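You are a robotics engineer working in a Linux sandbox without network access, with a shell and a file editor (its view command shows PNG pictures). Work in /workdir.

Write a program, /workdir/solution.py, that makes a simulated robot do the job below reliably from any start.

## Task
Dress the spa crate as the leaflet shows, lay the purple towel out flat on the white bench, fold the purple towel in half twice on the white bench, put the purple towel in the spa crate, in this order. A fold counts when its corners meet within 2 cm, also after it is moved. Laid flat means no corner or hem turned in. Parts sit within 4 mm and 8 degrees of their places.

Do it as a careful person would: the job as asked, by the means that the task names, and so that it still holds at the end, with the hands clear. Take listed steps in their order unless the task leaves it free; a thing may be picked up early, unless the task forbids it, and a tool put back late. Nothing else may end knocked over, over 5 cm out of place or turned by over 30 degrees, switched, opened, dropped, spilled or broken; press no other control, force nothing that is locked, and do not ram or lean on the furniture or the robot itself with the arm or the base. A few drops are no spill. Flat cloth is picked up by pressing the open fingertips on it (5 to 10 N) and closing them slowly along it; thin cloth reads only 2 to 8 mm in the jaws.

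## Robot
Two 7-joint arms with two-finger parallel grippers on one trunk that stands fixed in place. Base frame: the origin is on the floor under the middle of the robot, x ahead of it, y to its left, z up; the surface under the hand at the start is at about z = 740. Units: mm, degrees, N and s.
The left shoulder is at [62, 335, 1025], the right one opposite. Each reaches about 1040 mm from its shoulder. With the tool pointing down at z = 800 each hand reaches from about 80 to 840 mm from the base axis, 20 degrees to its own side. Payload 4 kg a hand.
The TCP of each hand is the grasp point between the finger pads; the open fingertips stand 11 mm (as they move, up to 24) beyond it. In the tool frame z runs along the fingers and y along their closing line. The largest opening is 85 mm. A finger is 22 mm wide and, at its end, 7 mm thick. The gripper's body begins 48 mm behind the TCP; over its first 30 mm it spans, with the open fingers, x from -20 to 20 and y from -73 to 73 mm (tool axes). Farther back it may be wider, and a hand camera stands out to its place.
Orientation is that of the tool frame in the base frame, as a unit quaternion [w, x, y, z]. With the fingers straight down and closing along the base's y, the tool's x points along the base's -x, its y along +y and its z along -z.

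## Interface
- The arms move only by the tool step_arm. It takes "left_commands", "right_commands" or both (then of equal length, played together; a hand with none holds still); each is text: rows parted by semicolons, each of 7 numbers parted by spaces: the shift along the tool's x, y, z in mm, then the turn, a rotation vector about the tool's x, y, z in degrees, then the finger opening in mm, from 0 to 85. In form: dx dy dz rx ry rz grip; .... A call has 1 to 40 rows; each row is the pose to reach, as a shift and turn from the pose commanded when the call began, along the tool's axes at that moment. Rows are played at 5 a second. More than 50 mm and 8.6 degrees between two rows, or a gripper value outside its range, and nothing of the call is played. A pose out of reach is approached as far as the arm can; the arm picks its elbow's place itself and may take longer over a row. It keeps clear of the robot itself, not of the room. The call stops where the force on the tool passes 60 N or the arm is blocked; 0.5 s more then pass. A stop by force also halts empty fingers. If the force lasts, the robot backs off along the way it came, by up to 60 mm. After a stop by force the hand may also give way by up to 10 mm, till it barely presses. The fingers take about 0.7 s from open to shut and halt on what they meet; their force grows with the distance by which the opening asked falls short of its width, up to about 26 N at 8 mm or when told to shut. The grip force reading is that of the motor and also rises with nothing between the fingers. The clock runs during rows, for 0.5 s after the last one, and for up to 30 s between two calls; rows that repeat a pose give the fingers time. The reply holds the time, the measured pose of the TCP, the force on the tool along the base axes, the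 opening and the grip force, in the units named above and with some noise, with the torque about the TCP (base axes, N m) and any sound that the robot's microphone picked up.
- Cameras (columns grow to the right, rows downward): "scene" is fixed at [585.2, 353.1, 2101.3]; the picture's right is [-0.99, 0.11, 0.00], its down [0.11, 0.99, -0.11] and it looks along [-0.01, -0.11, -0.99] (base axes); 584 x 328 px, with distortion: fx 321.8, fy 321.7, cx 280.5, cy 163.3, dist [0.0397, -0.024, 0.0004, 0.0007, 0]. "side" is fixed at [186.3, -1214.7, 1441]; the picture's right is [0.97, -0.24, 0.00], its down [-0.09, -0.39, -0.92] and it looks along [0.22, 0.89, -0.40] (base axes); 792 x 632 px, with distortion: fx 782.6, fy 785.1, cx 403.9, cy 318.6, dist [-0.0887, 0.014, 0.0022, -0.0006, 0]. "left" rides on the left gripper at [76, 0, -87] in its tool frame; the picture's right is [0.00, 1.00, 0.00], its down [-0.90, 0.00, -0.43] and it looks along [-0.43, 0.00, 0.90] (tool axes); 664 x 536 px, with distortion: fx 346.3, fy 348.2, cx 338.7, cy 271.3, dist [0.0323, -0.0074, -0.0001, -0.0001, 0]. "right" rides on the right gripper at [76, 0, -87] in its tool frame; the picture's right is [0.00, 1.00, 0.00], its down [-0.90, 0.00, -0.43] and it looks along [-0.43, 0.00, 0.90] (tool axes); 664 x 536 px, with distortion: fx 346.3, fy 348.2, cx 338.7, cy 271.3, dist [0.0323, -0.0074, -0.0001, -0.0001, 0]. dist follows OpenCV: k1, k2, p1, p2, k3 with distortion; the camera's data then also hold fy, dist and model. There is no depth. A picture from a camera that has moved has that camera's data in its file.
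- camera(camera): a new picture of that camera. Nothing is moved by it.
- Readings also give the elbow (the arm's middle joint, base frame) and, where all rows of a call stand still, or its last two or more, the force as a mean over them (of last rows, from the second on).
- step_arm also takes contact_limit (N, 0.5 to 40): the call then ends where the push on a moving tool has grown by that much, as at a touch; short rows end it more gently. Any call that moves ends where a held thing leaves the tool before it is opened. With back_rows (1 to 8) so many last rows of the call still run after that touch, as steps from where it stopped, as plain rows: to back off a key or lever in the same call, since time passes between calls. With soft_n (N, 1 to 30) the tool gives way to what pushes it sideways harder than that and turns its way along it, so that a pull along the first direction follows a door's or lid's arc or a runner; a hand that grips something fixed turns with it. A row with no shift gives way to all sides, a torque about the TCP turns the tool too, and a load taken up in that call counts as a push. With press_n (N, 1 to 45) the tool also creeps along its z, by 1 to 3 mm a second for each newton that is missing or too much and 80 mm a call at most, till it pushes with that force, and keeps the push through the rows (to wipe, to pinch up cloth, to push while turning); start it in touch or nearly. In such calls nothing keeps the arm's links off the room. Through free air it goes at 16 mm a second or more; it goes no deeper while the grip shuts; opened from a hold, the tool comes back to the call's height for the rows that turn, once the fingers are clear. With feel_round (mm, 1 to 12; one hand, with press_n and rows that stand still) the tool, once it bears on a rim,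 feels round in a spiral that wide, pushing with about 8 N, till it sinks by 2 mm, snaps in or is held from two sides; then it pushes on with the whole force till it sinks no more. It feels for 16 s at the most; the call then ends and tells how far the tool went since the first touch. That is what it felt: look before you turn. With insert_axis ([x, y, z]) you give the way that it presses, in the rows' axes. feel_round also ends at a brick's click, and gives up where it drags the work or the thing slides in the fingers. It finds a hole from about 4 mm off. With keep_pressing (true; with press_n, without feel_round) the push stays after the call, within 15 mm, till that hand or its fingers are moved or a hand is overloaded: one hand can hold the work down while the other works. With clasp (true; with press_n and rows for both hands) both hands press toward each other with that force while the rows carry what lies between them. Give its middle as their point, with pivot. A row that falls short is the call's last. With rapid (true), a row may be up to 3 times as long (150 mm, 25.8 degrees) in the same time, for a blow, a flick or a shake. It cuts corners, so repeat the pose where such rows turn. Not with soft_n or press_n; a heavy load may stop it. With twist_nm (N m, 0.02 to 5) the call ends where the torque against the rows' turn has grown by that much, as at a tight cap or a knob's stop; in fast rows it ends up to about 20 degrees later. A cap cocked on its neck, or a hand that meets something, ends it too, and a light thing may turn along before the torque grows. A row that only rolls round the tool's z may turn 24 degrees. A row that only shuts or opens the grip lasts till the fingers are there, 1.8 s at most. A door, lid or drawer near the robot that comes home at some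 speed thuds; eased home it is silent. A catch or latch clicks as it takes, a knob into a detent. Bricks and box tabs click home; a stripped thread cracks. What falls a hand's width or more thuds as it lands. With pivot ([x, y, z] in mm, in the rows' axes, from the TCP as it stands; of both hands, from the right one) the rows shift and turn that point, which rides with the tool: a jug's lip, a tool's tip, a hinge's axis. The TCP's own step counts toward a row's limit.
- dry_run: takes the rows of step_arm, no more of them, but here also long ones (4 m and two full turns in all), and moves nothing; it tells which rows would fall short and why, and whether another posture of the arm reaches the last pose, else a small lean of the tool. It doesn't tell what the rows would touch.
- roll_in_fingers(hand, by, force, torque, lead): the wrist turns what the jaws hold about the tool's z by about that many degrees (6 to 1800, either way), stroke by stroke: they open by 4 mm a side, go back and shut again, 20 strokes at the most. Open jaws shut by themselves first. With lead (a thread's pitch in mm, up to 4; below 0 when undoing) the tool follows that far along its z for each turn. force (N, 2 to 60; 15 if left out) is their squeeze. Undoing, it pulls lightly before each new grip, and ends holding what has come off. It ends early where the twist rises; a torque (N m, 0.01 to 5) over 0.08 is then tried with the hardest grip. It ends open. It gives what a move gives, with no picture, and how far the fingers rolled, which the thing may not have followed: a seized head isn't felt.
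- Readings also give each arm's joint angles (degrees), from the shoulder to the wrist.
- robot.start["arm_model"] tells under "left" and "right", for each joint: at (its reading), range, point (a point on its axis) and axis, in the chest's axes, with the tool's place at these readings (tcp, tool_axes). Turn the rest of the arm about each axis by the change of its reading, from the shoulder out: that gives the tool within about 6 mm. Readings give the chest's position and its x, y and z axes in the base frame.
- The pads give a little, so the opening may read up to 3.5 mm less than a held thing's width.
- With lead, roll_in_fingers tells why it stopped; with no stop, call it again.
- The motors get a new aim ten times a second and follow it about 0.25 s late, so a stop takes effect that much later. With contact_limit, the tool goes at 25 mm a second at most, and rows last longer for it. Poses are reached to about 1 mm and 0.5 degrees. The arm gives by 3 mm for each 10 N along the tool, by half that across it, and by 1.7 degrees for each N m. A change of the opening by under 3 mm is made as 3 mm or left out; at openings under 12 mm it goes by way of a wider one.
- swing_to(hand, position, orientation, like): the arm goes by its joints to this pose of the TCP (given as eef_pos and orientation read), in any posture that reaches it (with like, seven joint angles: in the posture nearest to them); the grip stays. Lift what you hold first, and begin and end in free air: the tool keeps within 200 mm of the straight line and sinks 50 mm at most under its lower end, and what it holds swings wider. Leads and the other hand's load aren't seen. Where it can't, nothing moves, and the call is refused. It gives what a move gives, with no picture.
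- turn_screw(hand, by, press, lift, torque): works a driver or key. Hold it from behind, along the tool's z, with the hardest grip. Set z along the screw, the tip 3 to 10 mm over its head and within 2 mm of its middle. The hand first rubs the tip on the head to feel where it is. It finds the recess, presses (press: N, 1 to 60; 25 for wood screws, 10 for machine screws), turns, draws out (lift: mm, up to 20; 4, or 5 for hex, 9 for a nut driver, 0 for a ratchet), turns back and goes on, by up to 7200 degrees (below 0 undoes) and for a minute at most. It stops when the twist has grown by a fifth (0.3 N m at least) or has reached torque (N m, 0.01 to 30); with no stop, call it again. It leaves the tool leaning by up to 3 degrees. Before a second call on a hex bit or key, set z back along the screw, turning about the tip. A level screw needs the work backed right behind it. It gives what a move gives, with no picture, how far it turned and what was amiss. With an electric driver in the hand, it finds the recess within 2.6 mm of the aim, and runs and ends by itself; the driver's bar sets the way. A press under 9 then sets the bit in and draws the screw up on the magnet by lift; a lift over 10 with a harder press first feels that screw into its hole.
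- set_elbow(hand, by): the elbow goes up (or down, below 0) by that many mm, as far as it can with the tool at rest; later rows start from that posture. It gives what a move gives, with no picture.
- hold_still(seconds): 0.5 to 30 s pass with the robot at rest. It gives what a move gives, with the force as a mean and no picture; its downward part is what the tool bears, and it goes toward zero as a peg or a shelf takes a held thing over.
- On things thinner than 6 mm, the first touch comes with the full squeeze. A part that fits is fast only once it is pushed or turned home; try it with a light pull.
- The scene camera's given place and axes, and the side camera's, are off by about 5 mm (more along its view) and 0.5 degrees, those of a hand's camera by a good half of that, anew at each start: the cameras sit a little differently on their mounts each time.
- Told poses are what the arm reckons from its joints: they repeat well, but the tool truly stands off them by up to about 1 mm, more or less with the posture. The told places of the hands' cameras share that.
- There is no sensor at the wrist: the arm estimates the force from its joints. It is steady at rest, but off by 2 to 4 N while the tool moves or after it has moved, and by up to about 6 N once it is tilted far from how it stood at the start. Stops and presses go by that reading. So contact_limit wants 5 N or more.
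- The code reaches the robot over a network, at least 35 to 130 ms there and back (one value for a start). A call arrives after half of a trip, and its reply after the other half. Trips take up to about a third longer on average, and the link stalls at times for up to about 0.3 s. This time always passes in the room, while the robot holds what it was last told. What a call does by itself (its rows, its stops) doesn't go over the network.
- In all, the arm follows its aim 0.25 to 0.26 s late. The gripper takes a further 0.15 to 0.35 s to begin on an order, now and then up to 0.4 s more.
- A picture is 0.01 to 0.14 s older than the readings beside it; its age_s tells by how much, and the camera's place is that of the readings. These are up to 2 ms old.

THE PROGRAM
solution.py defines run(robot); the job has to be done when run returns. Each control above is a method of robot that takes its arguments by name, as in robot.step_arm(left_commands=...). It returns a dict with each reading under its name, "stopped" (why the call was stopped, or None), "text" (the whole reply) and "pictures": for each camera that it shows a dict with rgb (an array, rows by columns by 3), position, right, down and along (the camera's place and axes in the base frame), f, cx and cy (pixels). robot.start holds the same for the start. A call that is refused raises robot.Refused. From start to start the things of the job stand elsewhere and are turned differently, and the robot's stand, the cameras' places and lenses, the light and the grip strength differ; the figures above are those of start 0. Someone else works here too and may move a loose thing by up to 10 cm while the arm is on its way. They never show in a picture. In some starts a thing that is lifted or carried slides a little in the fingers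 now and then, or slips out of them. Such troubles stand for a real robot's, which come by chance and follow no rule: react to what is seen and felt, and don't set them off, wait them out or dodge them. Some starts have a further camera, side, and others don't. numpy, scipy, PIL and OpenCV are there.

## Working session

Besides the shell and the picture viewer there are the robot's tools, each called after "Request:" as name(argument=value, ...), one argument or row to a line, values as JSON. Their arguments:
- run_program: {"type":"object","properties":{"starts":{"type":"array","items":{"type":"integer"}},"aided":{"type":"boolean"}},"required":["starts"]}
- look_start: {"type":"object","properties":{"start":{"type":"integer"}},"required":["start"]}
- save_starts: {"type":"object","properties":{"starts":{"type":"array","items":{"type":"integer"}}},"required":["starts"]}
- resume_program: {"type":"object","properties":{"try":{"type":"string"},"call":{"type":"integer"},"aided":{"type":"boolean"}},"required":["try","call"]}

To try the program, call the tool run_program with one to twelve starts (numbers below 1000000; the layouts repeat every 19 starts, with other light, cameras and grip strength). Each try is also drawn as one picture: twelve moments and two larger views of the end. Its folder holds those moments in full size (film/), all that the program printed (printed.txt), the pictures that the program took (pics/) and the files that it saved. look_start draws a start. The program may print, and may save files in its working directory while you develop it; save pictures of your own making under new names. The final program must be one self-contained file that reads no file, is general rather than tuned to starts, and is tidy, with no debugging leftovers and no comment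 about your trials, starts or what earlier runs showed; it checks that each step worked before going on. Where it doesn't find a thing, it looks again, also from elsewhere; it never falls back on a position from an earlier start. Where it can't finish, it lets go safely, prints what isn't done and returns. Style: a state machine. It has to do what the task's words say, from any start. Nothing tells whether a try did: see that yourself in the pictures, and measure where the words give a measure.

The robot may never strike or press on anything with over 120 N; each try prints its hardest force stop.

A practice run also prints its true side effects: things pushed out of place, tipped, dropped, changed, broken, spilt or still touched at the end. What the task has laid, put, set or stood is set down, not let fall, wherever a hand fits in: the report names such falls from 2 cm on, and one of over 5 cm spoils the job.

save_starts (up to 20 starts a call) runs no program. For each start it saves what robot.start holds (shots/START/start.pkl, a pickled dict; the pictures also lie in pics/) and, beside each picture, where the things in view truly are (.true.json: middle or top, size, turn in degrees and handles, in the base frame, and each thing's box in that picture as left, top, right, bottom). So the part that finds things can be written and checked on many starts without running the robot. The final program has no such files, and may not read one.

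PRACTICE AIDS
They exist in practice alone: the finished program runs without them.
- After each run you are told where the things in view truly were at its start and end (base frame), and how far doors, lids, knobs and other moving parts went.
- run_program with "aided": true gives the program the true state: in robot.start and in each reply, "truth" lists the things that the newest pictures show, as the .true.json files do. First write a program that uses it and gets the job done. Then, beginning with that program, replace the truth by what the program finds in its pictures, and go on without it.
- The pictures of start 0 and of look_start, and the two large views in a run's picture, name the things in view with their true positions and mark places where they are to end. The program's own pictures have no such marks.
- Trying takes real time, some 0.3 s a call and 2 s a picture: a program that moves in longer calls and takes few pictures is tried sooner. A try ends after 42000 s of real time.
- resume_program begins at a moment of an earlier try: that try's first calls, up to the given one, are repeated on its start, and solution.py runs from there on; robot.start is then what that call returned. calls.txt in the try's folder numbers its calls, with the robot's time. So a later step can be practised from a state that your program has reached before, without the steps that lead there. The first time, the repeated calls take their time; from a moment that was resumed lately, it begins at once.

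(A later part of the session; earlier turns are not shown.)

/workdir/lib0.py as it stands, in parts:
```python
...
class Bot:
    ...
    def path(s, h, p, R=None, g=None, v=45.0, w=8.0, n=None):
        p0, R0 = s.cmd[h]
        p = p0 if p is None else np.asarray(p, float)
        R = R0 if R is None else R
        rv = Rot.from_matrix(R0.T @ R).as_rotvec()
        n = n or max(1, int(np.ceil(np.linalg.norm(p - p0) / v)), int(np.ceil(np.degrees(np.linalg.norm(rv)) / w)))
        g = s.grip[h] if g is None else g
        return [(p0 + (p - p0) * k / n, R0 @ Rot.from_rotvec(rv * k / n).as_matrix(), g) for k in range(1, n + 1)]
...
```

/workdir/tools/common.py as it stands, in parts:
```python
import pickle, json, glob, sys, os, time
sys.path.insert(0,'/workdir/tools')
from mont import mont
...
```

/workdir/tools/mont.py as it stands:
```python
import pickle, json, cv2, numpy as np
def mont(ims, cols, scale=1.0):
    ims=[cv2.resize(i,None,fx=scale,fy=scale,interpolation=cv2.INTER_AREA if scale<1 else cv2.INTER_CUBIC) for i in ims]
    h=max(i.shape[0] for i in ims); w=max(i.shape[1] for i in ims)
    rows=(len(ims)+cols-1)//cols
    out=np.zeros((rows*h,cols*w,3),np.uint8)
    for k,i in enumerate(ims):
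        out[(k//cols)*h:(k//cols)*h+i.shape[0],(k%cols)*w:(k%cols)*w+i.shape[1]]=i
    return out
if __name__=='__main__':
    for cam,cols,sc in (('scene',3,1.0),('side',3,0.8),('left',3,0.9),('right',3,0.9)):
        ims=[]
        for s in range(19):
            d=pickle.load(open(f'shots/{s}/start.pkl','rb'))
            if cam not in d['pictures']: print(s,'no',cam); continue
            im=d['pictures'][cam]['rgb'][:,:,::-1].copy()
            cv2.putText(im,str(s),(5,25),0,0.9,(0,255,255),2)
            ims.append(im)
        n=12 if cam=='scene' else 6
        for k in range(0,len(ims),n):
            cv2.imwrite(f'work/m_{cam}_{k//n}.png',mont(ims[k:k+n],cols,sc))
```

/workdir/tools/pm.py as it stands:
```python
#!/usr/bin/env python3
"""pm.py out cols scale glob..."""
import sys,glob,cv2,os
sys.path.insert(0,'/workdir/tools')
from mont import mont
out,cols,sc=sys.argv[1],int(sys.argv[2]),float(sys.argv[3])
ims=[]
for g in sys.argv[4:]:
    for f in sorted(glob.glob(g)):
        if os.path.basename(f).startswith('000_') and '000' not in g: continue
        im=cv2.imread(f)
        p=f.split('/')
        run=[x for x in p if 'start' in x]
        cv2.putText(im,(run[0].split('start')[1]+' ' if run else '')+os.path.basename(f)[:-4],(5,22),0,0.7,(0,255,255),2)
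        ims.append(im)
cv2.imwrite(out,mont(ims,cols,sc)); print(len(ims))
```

```bash
cd /workdir; for s in 5 11; do echo == $s; cut -c1-210 runs/007_start$s/log.txt; done
```

```text
== 5
crate view R -60 -0.8319163800781553
crate view R 20 27.710725289952734
crate view R 110 18.08832652067514
leaflet [695.  65. 810.] 63.393801251702286 220.5552147121382
leaflet [696.  90. 853.] 62.63926643345502 241.41052576417613
leaflet [703. 185. 852.] 25.81518337755773 324.91394291672304
at bow t=71.0 real=178 right [406.5, -177.0, 758.8] F [-2.2, 0.7, 0.2] open 85.3 0.1 q [26.0, 38.0, 4.0, 120.0, -6.0, 23.0, 44.0] sw 0.0
   bow around {'centre': [410.0, -170.0, 753.0], 'yaw': -28.0, 'tilt': 80, 'foot_top_z': [729.0, 776.0]}
shut t=73.7 real=187 right [407.2, -176.0, 762.0] F [-2.9, -0.9, 6.1] open 58.0 7.6 q [26.0, 37.0, 3.0, 120.0, -6.0, 23.0, 44.0] sw 0.0
   bow held {'centre': [409.0, -170.0, 753.0], 'yaw': -28.0, 'tilt': 80, 'foot_top_z': [729.0, 777.0]}
lifted t=75.2 real=194 right [407.6, -176.3, 859.1] F [0.2, -1.0, -2.1] open 57.5 6.2 q [29.0, 24.0, 7.0, 115.0, -5.0, 40.0, 44.0] sw 3.0
   bow lifted {'centre': [410.0, -171.0, 850.0], 'yaw': -28.0, 'tilt': 80, 'foot_top_z': [826.0, 874.0]}
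stage yaw -15 4.3713531183032615
down t=78.6 real=206 right [389.3, -135.4, 761.5] F [-0.2, -0.7, 0.2] open 57.5 5.9 q [31.0, 37.0, 1.0, 119.0, -2.0, 23.0, 47.0] sw 0.0 stopped in row 3 (right hand): the force on the tool changed by as much as
   bow staged {'centre': [390.0, -129.0, 753.0], 'yaw': -15.0, 'tilt': 80, 'foot_top_z': [729.0, 776.0]}
at bow t=87.4 real=349 right [391.6, -153.6, 773.2] F [2.4, 0.6, -2.4] open 84.8 0.0 q [-61.0, 89.0, -59.0, 136.0, -36.0, -9.0, 149.0] sw -69.0 the right forearm leant on something, up to 66 N hardest press of 
   bow around {'centre': [390.0, -129.0, 753.0], 'yaw': -15.0, 'tilt': 80, 'foot_top_z': [729.0, 776.0]}
shut t=90.7 real=429 right [390.9, -153.5, 773.4] F [3.7, 0.4, -2.6] open 55.2 0.0 q [-61.0, 89.0, -59.0, 136.0, -36.0, -9.0, 149.0] sw -69.0 the right forearm leant on something, up to 8 N hardest press of bas
   bow held {'centre': [402.0, -118.0, 753.0], 'yaw': -14.0, 'tilt': 80, 'foot_top_z': [729.0, 776.0]}
lifted t=92.1 real=454 right [390.4, -153.2, 872.3] F [3.0, 2.9, -1.8] open 54.7 0.2 q [-61.0, 71.0, -68.0, 139.0, -43.0, -1.0, 138.0] sw -63.0 the right forearm leant on something, up to 8 N hardest press of b
   bow lifted {'centre': [402.0, -118.0, 753.0], 'yaw': -14.0, 'tilt': 80, 'foot_top_z': [729.0, 776.0]}
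grasp [ -2.7 111.1  57.1] [[-0.01, 1.0, 0.03], [0.94, 0.02, -0.33], [-0.33, 0.02, -0.94]]
show 40 25.800921560489115
left ease -21.267473374345883
  short left [382. 111. 981.] -21.267473374345883 [ -66.   -7.  -29.  145.  -79.   68. -161.] -6.0
refused it found no way there; nothing moved
  stopped out of reach
   bow shown 40 {'centre': [402.0, -118.0, 753.0], 'yaw': -14.0, 'tilt': 80, 'foot_top_z': [729.0, 776.0]}
show -5 -14.711478500805015
show -50 -36.46595360400795
show -95 -15.52766304347358
show -140 24.048412136089212
   bow shown -140 {'centre': [402.0, -118.0, 753.0], 'yaw': -14.0, 'tilt': 80, 'foot_top_z': [729.0, 776.0]}
show 175 46.26789987415786
   bow shown 175 {'centre': [402.0, -118.0, 753.0], 'yaw': -14.0, 'tilt': 80, 'foot_top_z': [729.0, 776.0]}
show 130 -19.412304882879283
show 85 45.73235528198914
   bow shown 85 {'centre': [402.0, -118.0, 753.0], 'yaw': -14.0, 'tilt': 80, 'foot_top_z': [729.0, 776.0]}
goal 0 [413. 207. 811.] [np.float64(54.683084219343215), np.float64(-45.989440890433684)]
   bow above {'centre': [402.0, -118.0, 753.0], 'yaw': -14.0, 'tilt': 80, 'foot_top_z': [729.0, 776.0]}
   bow aligned {'centre': [402.0, -118.0, 753.0], 'yaw': -14.0, 'tilt': 80, 'foot_top_z': [729.0, 776.0]}
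push t=137.8 real=569 right [444.3, 360.2, 878.5] F [0.8, 0.5, 0.4] open 54.7 0.0 q [57.0, 76.0, 37.0, 6.0, -52.0, 87.0, -133.0] sw 21.0 hardest press of base, trunk or arm so far: 64 N stops so far: 1
push t=139.0 real=571 right [443.8, 359.8, 874.3] F [0.8, 0.5, -1.1] open 54.7 0.1 q [58.0, 75.0, 37.0, 10.0, -51.0, 85.0, -131.0] sw 27.0 hardest press of base, trunk or arm so far: 64 N stops so far: 1
push t=140.2 real=574 right [443.8, 359.7, 871.1] F [1.2, 0.1, -0.8] open 54.7 0.1 q [58.0, 75.0, 37.0, 12.0, -51.0, 85.0, -131.0] sw 27.0 hardest press of base, trunk or arm so far: 64 N stops so far: 1
push t=141.5 real=576 right [443.8, 359.5, 867.7] F [2.3, 1.1, -0.2] open 54.7 0.1 q [58.0, 74.0, 37.0, 12.0, -51.0, 84.0, -130.0] sw 27.0 hardest press of base, trunk or arm so far: 64 N stops so far: 1
   bow push {'centre': [402.0, -118.0, 753.0], 'yaw': -14.0, 'tilt': 80, 'foot_top_z': [729.0, 776.0]}
push t=142.8 real=580 right [444.1, 360.2, 863.7] F [0.3, 0.7, -0.7] open 54.7 0.1 q [59.0, 75.0, 37.0, 13.0, -51.0, 84.0, -130.0] sw 27.0 hardest press of base, trunk or arm so far: 64 N stops so far: 1
push t=144.0 real=583 right [444.1, 360.2, 860.4] F [-1.0, 0.5, 0.2] open 54.7 0.0 q [59.0, 75.0, 37.0, 14.0, -51.0, 83.0, -129.0] sw 30.0 hardest press of base, trunk or arm so far: 64 N stops so far: 1
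push t=145.2 real=585 right [444.2, 360.0, 857.1] F [-0.5, 0.8, 0.4] open 54.7 0.0 q [59.0, 75.0, 37.0, 14.0, -51.0, 82.0, -129.0] sw 30.0 hardest press of base, trunk or arm so far: 64 N stops so far: 1
push t=146.4 real=588 right [444.0, 359.9, 853.2] F [-0.2, 0.6, 0.6] open 54.7 0.0 q [59.0, 75.0, 37.0, 15.0, -51.0, 82.0, -128.0] sw 30.0 hardest press of base, trunk or arm so far: 64 N stops so far: 1
   bow push {'centre': [402.0, -118.0, 753.0], 'yaw': -14.0, 'tilt': 80, 'foot_top_z': [729.0, 776.0]}
push t=147.7 real=592 right [444.8, 359.8, 849.9] F [-0.4, 0.4, 0.1] open 54.7 0.2 q [59.0, 75.0, 36.0, 16.0, -51.0, 81.0, -128.0] sw 30.0 hardest press of base, trunk or arm so far: 64 N stops so far: 1
push t=148.9 real=595 right [444.3, 359.8, 846.6] F [-0.1, 0.2, -0.9] open 54.7 0.1 q [60.0, 75.0, 36.0, 17.0, -51.0, 81.0, -128.0] sw 30.0 hardest press of base, trunk or arm so far: 64 N stops so far: 1
push t=150.2 real=598 right [444.5, 359.7, 842.7] F [1.4, 0.8, -0.1] open 54.7 0.0 q [60.0, 75.0, 36.0, 17.0, -51.0, 80.0, -128.0] sw 30.0 hardest press of base, trunk or arm so far: 64 N stops so far: 1
push t=151.4 real=600 right [443.9, 359.7, 839.5] F [1.5, 0.0, -2.2] open 54.7 0.0 q [60.0, 75.0, 36.0, 18.0, -51.0, 80.0, -127.0] sw 30.0 hardest press of base, trunk or arm so far: 64 N stops so far: 1
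   bow push {'centre': [402.0, -118.0, 753.0], 'yaw': -14.0, 'tilt': 80, 'foot_top_z': [729.0, 776.0]}
push t=152.7 real=605 right [444.3, 359.4, 835.8] F [0.6, 0.5, -2.7] open 55.2 0.0 q [60.0, 75.0, 36.0, 19.0, -51.0, 79.0, -126.0] sw 30.0 hardest press of base, trunk or arm so far: 64 N stops so far: 1
push t=153.9 real=607 right [444.6, 359.9, 831.7] F [1.5, 0.4, -3.2] open 54.7 0.0 q [60.0, 75.0, 36.0, 19.0, -51.0, 79.0, -126.0] sw 30.0 hardest press of base, trunk or arm so far: 64 N stops so far: 1
push t=155.1 real=610 right [444.4, 359.8, 828.6] F [1.5, 0.8, -2.0] open 54.7 0.0 q [60.0, 75.0, 36.0, 20.0, -51.0, 78.0, -126.0] sw 30.0 hardest press of base, trunk or arm so far: 64 N stops so far: 1
push t=156.3 real=612 right [444.6, 359.4, 825.2] F [-0.1, 0.7, -1.7] open 54.7 0.0 q [60.0, 75.0, 36.0, 20.0, -51.0, 78.0, -126.0] sw 30.0 hardest press of base, trunk or arm so far: 64 N stops so far: 1
   bow push {'centre': [402.0, -118.0, 753.0], 'yaw': -14.0, 'tilt': 80, 'foot_top_z': [729.0, 776.0]}
   bow pushed {'centre': [402.0, -118.0, 753.0], 'yaw': -14.0, 'tilt': 80, 'foot_top_z': [729.0, 776.0]}
   bow released {'centre': [402.0, -118.0, 753.0], 'yaw': -14.0, 'tilt': 80, 'foot_top_z': [729.0, 776.0]}
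thick t=177.4 real=670 right [403.3, -116.2, 778.8] F [1.1, 2.7, 5.8] open 35.6 22.5 q [50.0, 38.0, 27.0, 115.0, -32.0, 33.0, -15.0] sw 15.0 hardest press of base, trunk or arm so far: 64 N stops so far: 1
   bow thick {'centre': [401.0, -119.0, 753.0], 'yaw': -15.0, 'tilt': 81, 'foot_top_z': [729.0, 776.0]}
pull t=178.7 real=675 right [402.1, -117.4, 779.2] F [1.3, -0.3, 0.1] open 35.6 22.6 q [51.0, 38.0, 27.0, 115.0, -31.0, 34.0, -16.0] sw 15.0 hardest press of base, trunk or arm so far: 64 N stops so far: 1
pull t=179.9 real=679 right [402.6, -117.5, 781.1] F [2.3, 0.2, -1.3] open 35.6 22.6 q [51.0, 38.0, 28.0, 115.0, -31.0, 34.0, -16.0] sw 15.0 hardest press of base, trunk or arm so far: 64 N stops so far: 1
pull t=181.1 real=683 right [402.3, -117.8, 784.4] F [1.9, 0.0, -1.5] open 35.6 22.5 q [51.0, 38.0, 28.0, 115.0, -30.0, 34.0, -16.0] sw 15.0 hardest press of base, trunk or arm so far: 64 N stops so far: 1
pull t=182.3 real=687 right [402.4, -117.8, 787.9] F [2.0, -0.1, -1.1] open 35.6 22.1 q [51.0, 37.0, 28.0, 115.0, -30.0, 35.0, -17.0] sw 15.0 hardest press of base, trunk or arm so far: 64 N stops so far: 1
pull t=183.6 real=691 right [403.2, -117.7, 790.9] F [2.5, -0.1, -0.9] open 35.6 22.4 q [51.0, 37.0, 28.0, 115.0, -30.0, 36.0, -17.0] sw 15.0 hardest press of base, trunk or arm so far: 64 N stops so far: 1
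   bow pulled {'centre': [401.0, -121.0, 765.0], 'yaw': -15.0, 'tilt': 80, 'foot_top_z': [741.0, 789.0]}
== 11
crate view R -60 -22.12179878882597
crate view R 20 30.047245232771047
crate view R 110 12.148459905675395
leaflet [705. -62. 810.] 47.70066345807709 168.09614315220705
leaflet [710. -38. 853.] 57.590146791179905 193.02959834160865
leaflet [731.  55. 852.] 49.73218753133409 288.46676473324607
at bow t=65.6 real=173 right [587.3, -124.4, 766.1] F [1.2, 0.3, -0.9] open 85.1 0.1 q [23.0, 52.0, 2.0, 80.0, -2.0, 48.0, 72.0] sw 0.0
   bow around {'centre': [588.0, -139.0, 761.0], 'yaw': -178.0, 'tilt': 80, 'foot_top_z': [737.0, 784.0]}
shut t=69.0 real=186 right [588.0, -124.3, 770.3] F [-0.4, -0.7, 3.9] open 56.8 8.2 q [23.0, 52.0, 2.0, 80.0, -2.0, 49.0, 72.0] sw 0.0
   bow held {'centre': [589.0, -138.0, 761.0], 'yaw': -177.0, 'tilt': 80, 'foot_top_z': [737.0, 785.0]}
lifted t=71.0 real=193 right [587.5, -124.9, 867.0] F [-0.7, 0.0, 1.4] open 55.7 0.1 q [23.0, 44.0, 4.0, 76.0, -3.0, 61.0, 73.0] sw 0.0 stopped in row 3 (right hand): the held thing left the tool; the commanded
   bow lifted {'centre': [493.0, -96.0, 765.0], 'yaw': -116.0, 'tilt': 75, 'foot_top_z': [729.0, 800.0]}
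stage yaw -15 4.34849483276156
down t=76.2 real=208 right [388.2, -40.8, 859.7] F [0.7, -0.3, 0.3] open 55.7 0.0 q [22.0, 31.0, -25.0, 108.0, 15.0, 40.0, 139.0] sw -15.0
   bow staged {'centre': [493.0, -99.0, 761.0], 'yaw': -117.0, 'tilt': 78, 'foot_top_z': [731.0, 791.0]}
at bow t=89.2 real=245 right [480.7, -93.1, 770.7] F [-2.4, 0.9, 1.9] open 85.1 0.1 q [91.0, 69.0, 40.0, 114.0, 63.0, 28.0, -160.0] sw 36.0
   bow around {'centre': [493.0, -99.0, 761.0], 'yaw': -117.0, 'tilt': 78, 'foot_top_z': [731.0, 791.0]}
shut t=92.5 real=262 right [480.4, -90.7, 772.4] F [-2.2, 4.4, 6.0] open 57.6 10.4 q [91.0, 68.0, 39.0, 114.0, 62.0, 28.0, -160.0] sw 36.0
   bow held {'centre': [499.0, -99.0, 761.0], 'yaw': -115.0, 'tilt': 78, 'foot_top_z': [732.0, 790.0]}
lifted t=93.8 real=269 right [479.8, -92.5, 870.4] F [-1.0, 0.5, -0.2] open 56.8 8.5 q [91.0, 53.0, 40.0, 117.0, 61.0, 36.0, -146.0] sw 30.0
   bow lifted {'centre': [498.0, -101.0, 859.0], 'yaw': -115.0, 'tilt': 78, 'foot_top_z': [830.0, 888.0]}
grasp [-0.  7. 22.] [[0.02, 1.0, 0.03], [0.96, -0.01, -0.28], [-0.28, 0.03, -0.96]]
show 40 38.86034729585748
left ease -21.291320131393263
  short left [382. 111. 981.] -21.291320131393263 [ -66.   -7.  -29.  145.  -78.   68. -162.] -6.0
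refused it found no way there; nothing moved
  stopped out of reach
   bow shown 40 {'centre': [450.0, 33.0, 959.0], 'yaw': 47.0, 'tilt': 156, 'foot_top_z': [919.0, 1000.0]}
show -5 20.938090213867795
   bow shown -5 {'centre': [450.0, 32.0, 960.0], 'yaw': 4.0, 'tilt': 157, 'foot_top_z': [919.0, 1000.0]}
show -50 12.382574306075611
   bow shown -50 {'centre': [452.0, 31.0, 960.0], 'yaw': -40.0, 'tilt': 157, 'foot_top_z': [919.0, 1001.0]}
show -95 19.052339730383892
   bow shown -95 {'centre': [451.0, 30.0, 960.0], 'yaw': -86.0, 'tilt': 158, 'foot_top_z': [920.0, 1001.0]}
show -140 36.185814489457
   bow shown -140 {'centre': [451.0, 29.0, 960.0], 'yaw': -130.0, 'tilt': 157, 'foot_top_z': [920.0, 1001.0]}
show 175 37.87320032081797
   bow shown 175 {'centre': [449.0, 28.0, 960.0], 'yaw': -175.0, 'tilt': 157, 'foot_top_z': [919.0, 1000.0]}
show 130 -18.10131173376041
show 85 43.75303006902132
   bow shown 85 {'centre': [448.0, 32.0, 961.0], 'yaw': 96.0, 'tilt': 158, 'foot_top_z': [919.0, 1002.0]}
goal 0 [492. 232. 811.] [np.float64(29.84118474217459), np.float64(-32.844831303858314)]
   bow above {'centre': [490.0, 230.0, 826.0], 'yaw': -168.0, 'tilt': 158, 'foot_top_z': [785.0, 867.0]}
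   bow aligned {'centre': [492.0, 233.0, 826.0], 'yaw': -168.0, 'tilt': 158, 'foot_top_z': [785.0, 867.0]}
push t=140.5 real=460 right [492.8, 227.8, 844.1] F [0.3, 0.8, -0.3] open 57.2 8.0 q [54.0, 57.0, 18.0, 55.0, -32.0, 62.0, -122.0] sw 12.0
push t=141.7 real=464 right [492.9, 227.7, 841.2] F [0.1, 1.0, -0.1] open 57.2 8.1 q [54.0, 58.0, 18.0, 55.0, -32.0, 62.0, -122.0] sw 12.0
push t=142.9 real=468 right [493.0, 227.9, 837.0] F [-0.5, 1.4, -0.4] open 57.2 7.4 q [54.0, 58.0, 18.0, 55.0, -32.0, 61.0, -122.0] sw 12.0
push t=144.1 real=471 right [493.1, 227.8, 833.8] F [-1.0, 1.1, -1.1] open 57.2 7.9 q [54.0, 58.0, 18.0, 55.0, -32.0, 61.0, -122.0] sw 12.0
   bow push {'centre': [492.0, 233.0, 812.0], 'yaw': -168.0, 'tilt': 158, 'foot_top_z': [771.0, 853.0]}
push t=145.3 real=477 right [493.0, 228.0, 830.9] F [-0.9, 1.7, -1.1] open 57.2 8.1 q [54.0, 58.0, 18.0, 56.0, -32.0, 60.0, -122.0] sw 12.0
push t=146.5 real=481 right [493.2, 229.2, 828.9] F [-0.6, 1.4, 1.5] open 57.2 8.6 q [54.0, 58.0, 17.0, 56.0, -32.0, 60.0, -121.0] sw 12.0
push t=147.7 real=486 right [493.1, 230.6, 827.5] F [-1.1, 1.7, 3.4] open 57.2 8.6 q [54.0, 58.0, 17.0, 56.0, -32.0, 60.0, -121.0] sw 12.0
push t=148.9 real=490 right [492.9, 231.4, 826.2] F [-1.3, 2.4, 4.9] open 57.2 8.8 q [54.0, 58.0, 17.0, 56.0, -32.0, 59.0, -121.0] sw 12.0
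   bow push {'centre': [492.0, 237.0, 805.0], 'yaw': -168.0, 'tilt': 159, 'foot_top_z': [764.0, 846.0]}
push t=150.2 real=496 right [492.9, 232.8, 824.7] F [-1.3, 3.1, 6.6] open 57.2 9.2 q [54.0, 59.0, 17.0, 56.0, -33.0, 59.0, -121.0] sw 12.0
push t=151.4 real=500 right [493.4, 233.4, 823.3] F [-1.2, 4.6, 8.4] open 57.2 8.9 q [54.0, 59.0, 17.0, 56.0, -33.0, 58.0, -121.0] sw 12.0
push t=152.7 real=505 right [493.1, 227.6, 809.0] F [-1.3, -0.3, -0.5] open 57.2 7.0 q [54.0, 60.0, 17.0, 57.0, -33.0, 58.0, -120.0] sw 12.0
push t=153.9 real=509 right [493.2, 228.0, 805.7] F [-1.2, -0.4, 0.0] open 57.2 7.7 q [54.0, 60.0, 17.0, 57.0, -33.0, 58.0, -120.0] sw 12.0
   bow push {'centre': [492.0, 233.0, 787.0], 'yaw': -168.0, 'tilt': 147, 'foot_top_z': [745.0, 830.0]}
push t=155.2 real=514 right [492.3, 227.5, 802.5] F [0.7, 0.1, 0.2] open 57.2 7.1 q [54.0, 60.0, 17.0, 57.0, -33.0, 57.0, -120.0] sw 12.0
push t=156.4 real=518 right [492.5, 227.7, 798.2] F [1.0, 0.6, 0.1] open 57.2 7.4 q [54.0, 60.0, 17.0, 57.0, -33.0, 57.0, -120.0] sw 12.0
push t=157.6 real=522 right [492.8, 227.9, 794.9] F [0.2, 1.3, -0.1] open 57.2 7.7 q [53.0, 61.0, 17.0, 57.0, -33.0, 57.0, -120.0] sw 12.0
push t=158.8 real=526 right [492.9, 228.0, 792.2] F [0.4, 0.8, 2.5] open 57.2 8.5 q [53.0, 61.0, 17.0, 57.0, -33.0, 56.0, -120.0] sw 12.0
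   bow push {'centre': [492.0, 233.0, 774.0], 'yaw': -168.0, 'tilt': 147, 'foot_top_z': [731.0, 817.0]}
   bow pushed {'centre': [492.0, 233.0, 774.0], 'yaw': -168.0, 'tilt': 147, 'foot_top_z': [731.0, 817.0]}
   bow released {'centre': [489.0, 265.0, 754.0], 'yaw': 180.0, 'tilt': 82, 'foot_top_z': [730.0, 777.0]}
  short right [489. 265. 776.] -6.460369339374836 [ 52.  75. -16.   2.  14. 101. 108.] -51.0
refused it found no way there; nothing moved
  stopped out of reach
thick t=175.7 real=573 right [489.7, 249.7, 898.9] F [-0.3, 1.0, -0.4] open 0.0 34.3 q [52.0, 75.0, -16.0, 3.0, 14.0, 101.0, 108.0] sw -48.0
   bow thick {'centre': [489.0, 265.0, 754.0], 'yaw': 180.0, 'tilt': 82, 'foot_top_z': [730.0, 777.0]}
pull t=176.9 real=578 right [489.2, 249.5, 902.2] F [0.5, 1.2, -1.1] open 0.0 34.2 q [52.0, 74.0, -16.0, 3.0, 14.0, 101.0, 108.0] sw -45.0
pull t=178.3 real=581 right [489.2, 249.3, 905.2] F [0.2, 0.8, -0.4] open 0.0 34.4 q [53.0, 75.0, -16.0, 1.0, 14.0, 102.0, 108.0] sw -63.0
pull t=179.6 real=585 right [488.8, 248.5, 908.0] F [-0.1, 0.4, 0.5] open 0.0 34.9 q [53.0, 75.0, -16.0, 1.0, 14.0, 102.0, 109.0] sw -66.0
pull t=181.0 real=588 right [488.6, 248.3, 911.1] F [0.0, -0.2, 0.3] open 0.0 34.9 q [53.0, 74.0, -16.0, 1.0, 14.0, 102.0, 108.0] sw -63.0
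pull t=182.3 real=592 right [488.5, 248.3, 913.9] F [-0.4, -0.6, 0.9] open 0.0 34.4 q [53.0, 74.0, -16.0, 1.0, 14.0, 102.0, 108.0] sw -69.0
   bow pulled {'centre': [489.0, 265.0, 754.0], 'yaw': 180.0, 'tilt': 82, 'foot_top_z': [730.0, 777.0]}
```

```bash
cd /workdir; ls runs/007_start11/pics/*.png | wc -l; python3 tools/pm.py work/a.png 7 0.42 'runs/007_start11/pics/*.png'
```

```text
46
42
```

View /workdir/work/a.png

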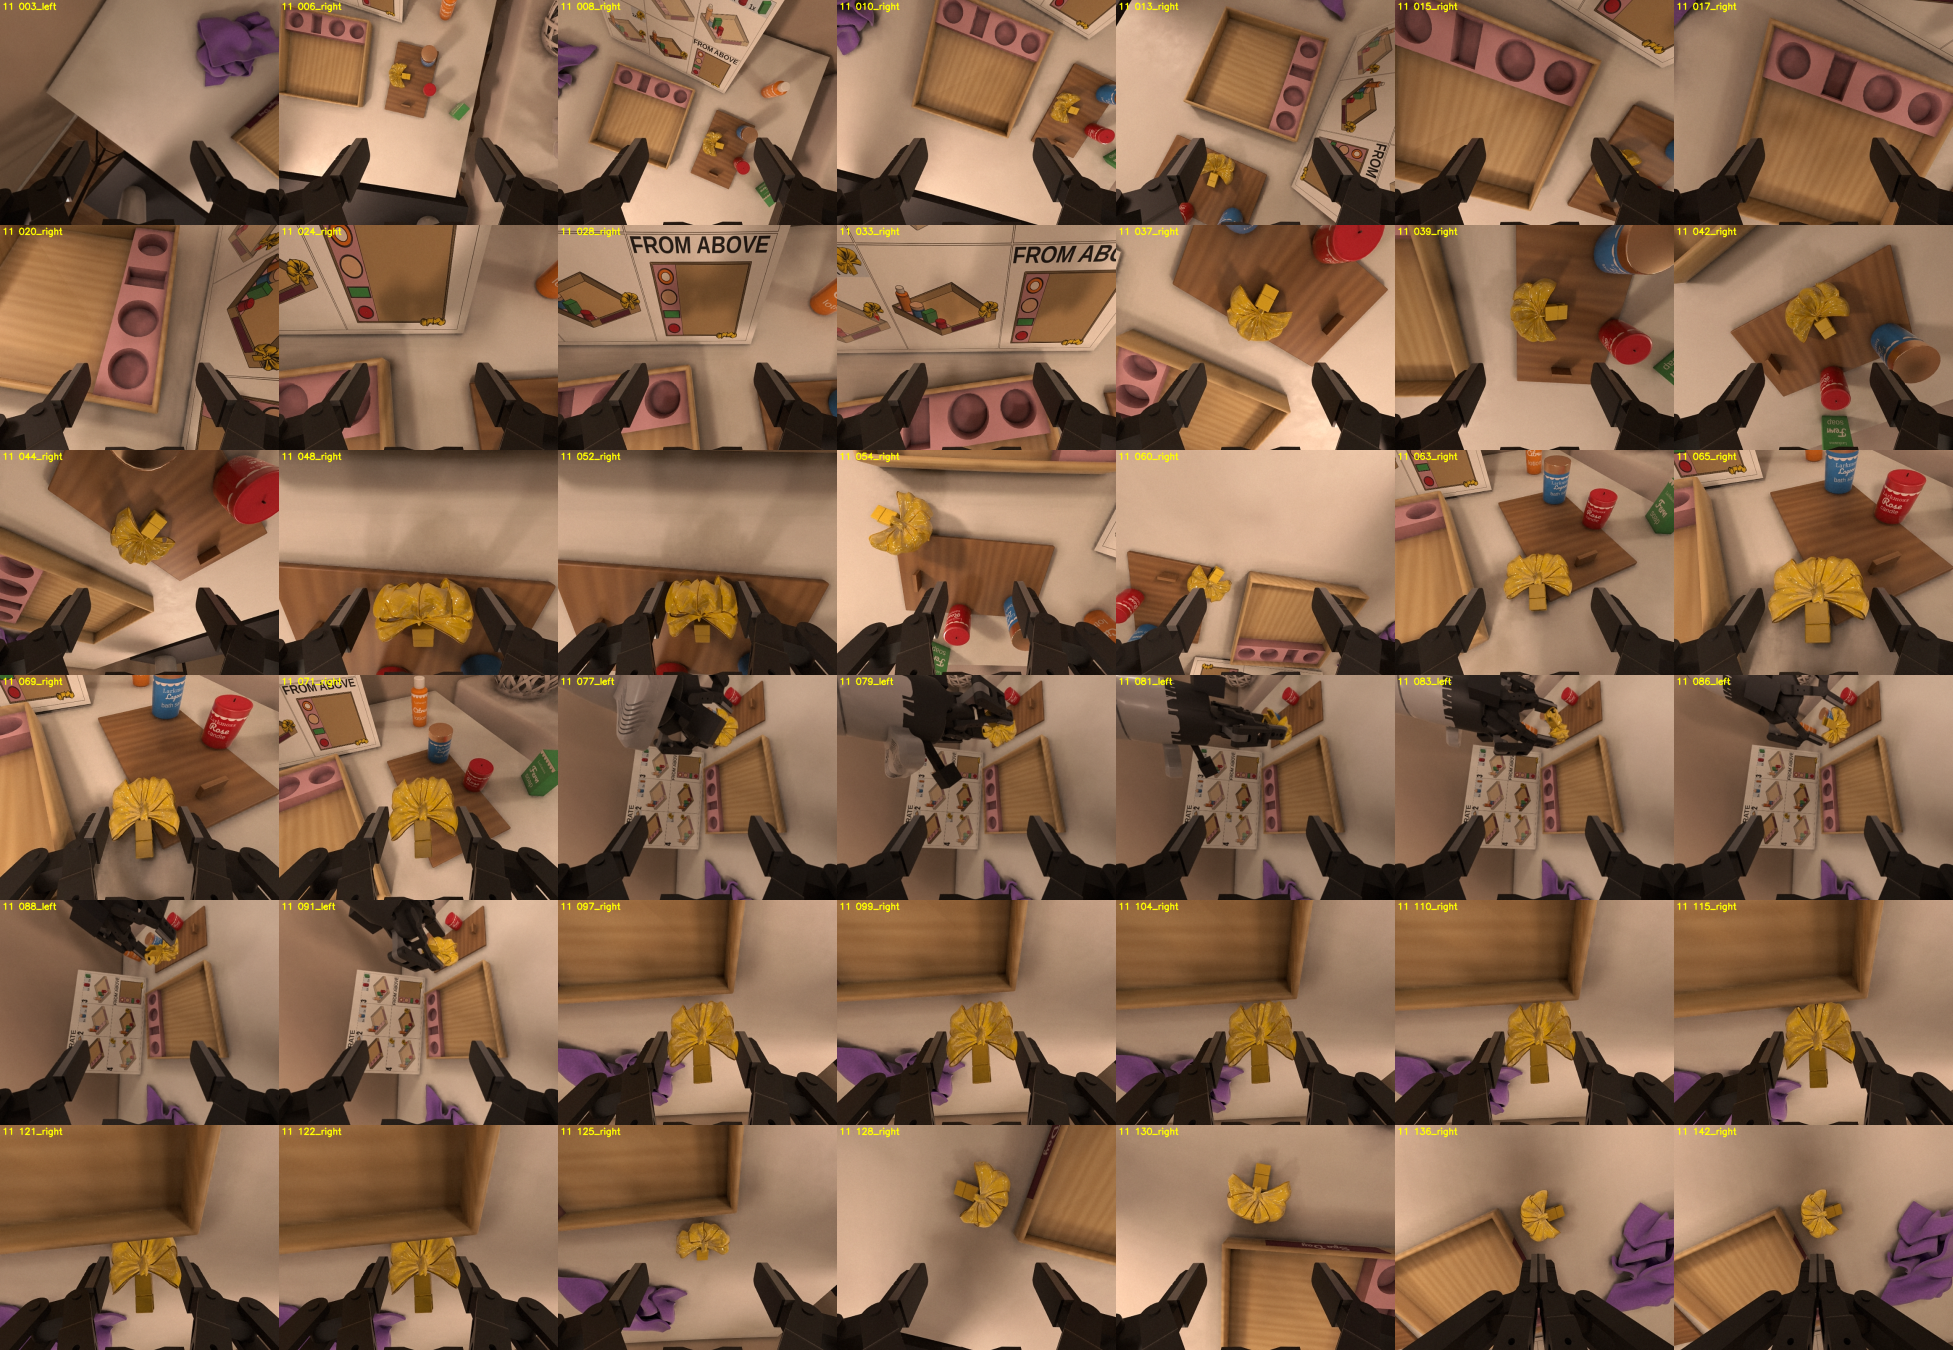

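```bash
cd /workdir; cat > tools/crops.py <<'E'
#!/usr/bin/env python3
"""crops.py out cols scale x0,y0,x1,y1 files..."""
import sys,cv2,glob
sys.path.insert(0,'/workdir/tools')
from mont import mont
out,cols,sc=sys.argv[1],int(sys.argv[2]),float(sys.argv[3])
ims=[];box=None
for a in sys.argv[4:]:
    if ',' in a: box=[int(x) for x in a.split(',')]; continue
    for f in sorted(glob.glob(a)):
        im=cv2.imread(f)[box[1]:box[3],box[0]:box[2]]
        im=cv2.resize(im,None,fx=sc,fy=sc,interpolation=cv2.INTER_CUBIC)
        cv2.putText(im,f.split('start')[-1].replace('/pics/',' ')[:-4],(4,16),0,0.55,(0,255,255),1); ims.append(im)
cv2.imwrite(out,mont(ims,cols,1.0))
E
ls runs/007_start5/pics/*.png | xargs -n1 basename | tr '\n' ' '; P=runs/007_start5/pics; Q=runs/007_start11/pics; python3 tools/crops.py work/a.png 4 1.35 160,210,520,500 $P/05[0-9]_right.png $P/06[0-9]_right.png $P/07[0-2]_right.png $P/12[5-9]_right.png $P/13*_right.png $Q/048_right.png $Q/052_right.png; grep -n "leant" runs/007_start5/log.txt | head -2 | cut -c150-400
```

```text
000_left.png 000_right.png 000_scene.png 000_side.png 003_left.png 006_right.png 008_right.png 011_right.png 013_right.png 016_right.png 018_right.png 021_right.png 024_right.png 029_right.png 034_right.png 038_right.png 040_right.png 043_right.png 045_right.png 049_right.png 053_right.png 055_right.png 061_right.png 063_right.png 066_right.png 069_right.png 071_right.png 077_left.png 079_left.png 082_left.png 085_left.png 091_right.png 093_right.png 099_right.png 104_right.png 110_right.png 115_right.png 116_right.png 120_right.png 122_right.png 124_right.png 127_right.png 131_right.png 138_right.png e right forearm leant on something, up to 66 N hardest press of base, trunk or arm so far: 64 N stops so far: 1 stopped in row 4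 (right hand): the arm was blocked (forearm on something outside); the com
right forearm leant on something, up to 8 N hardest press of base, trunk or arm so far: 64 N stops so far: 1
```

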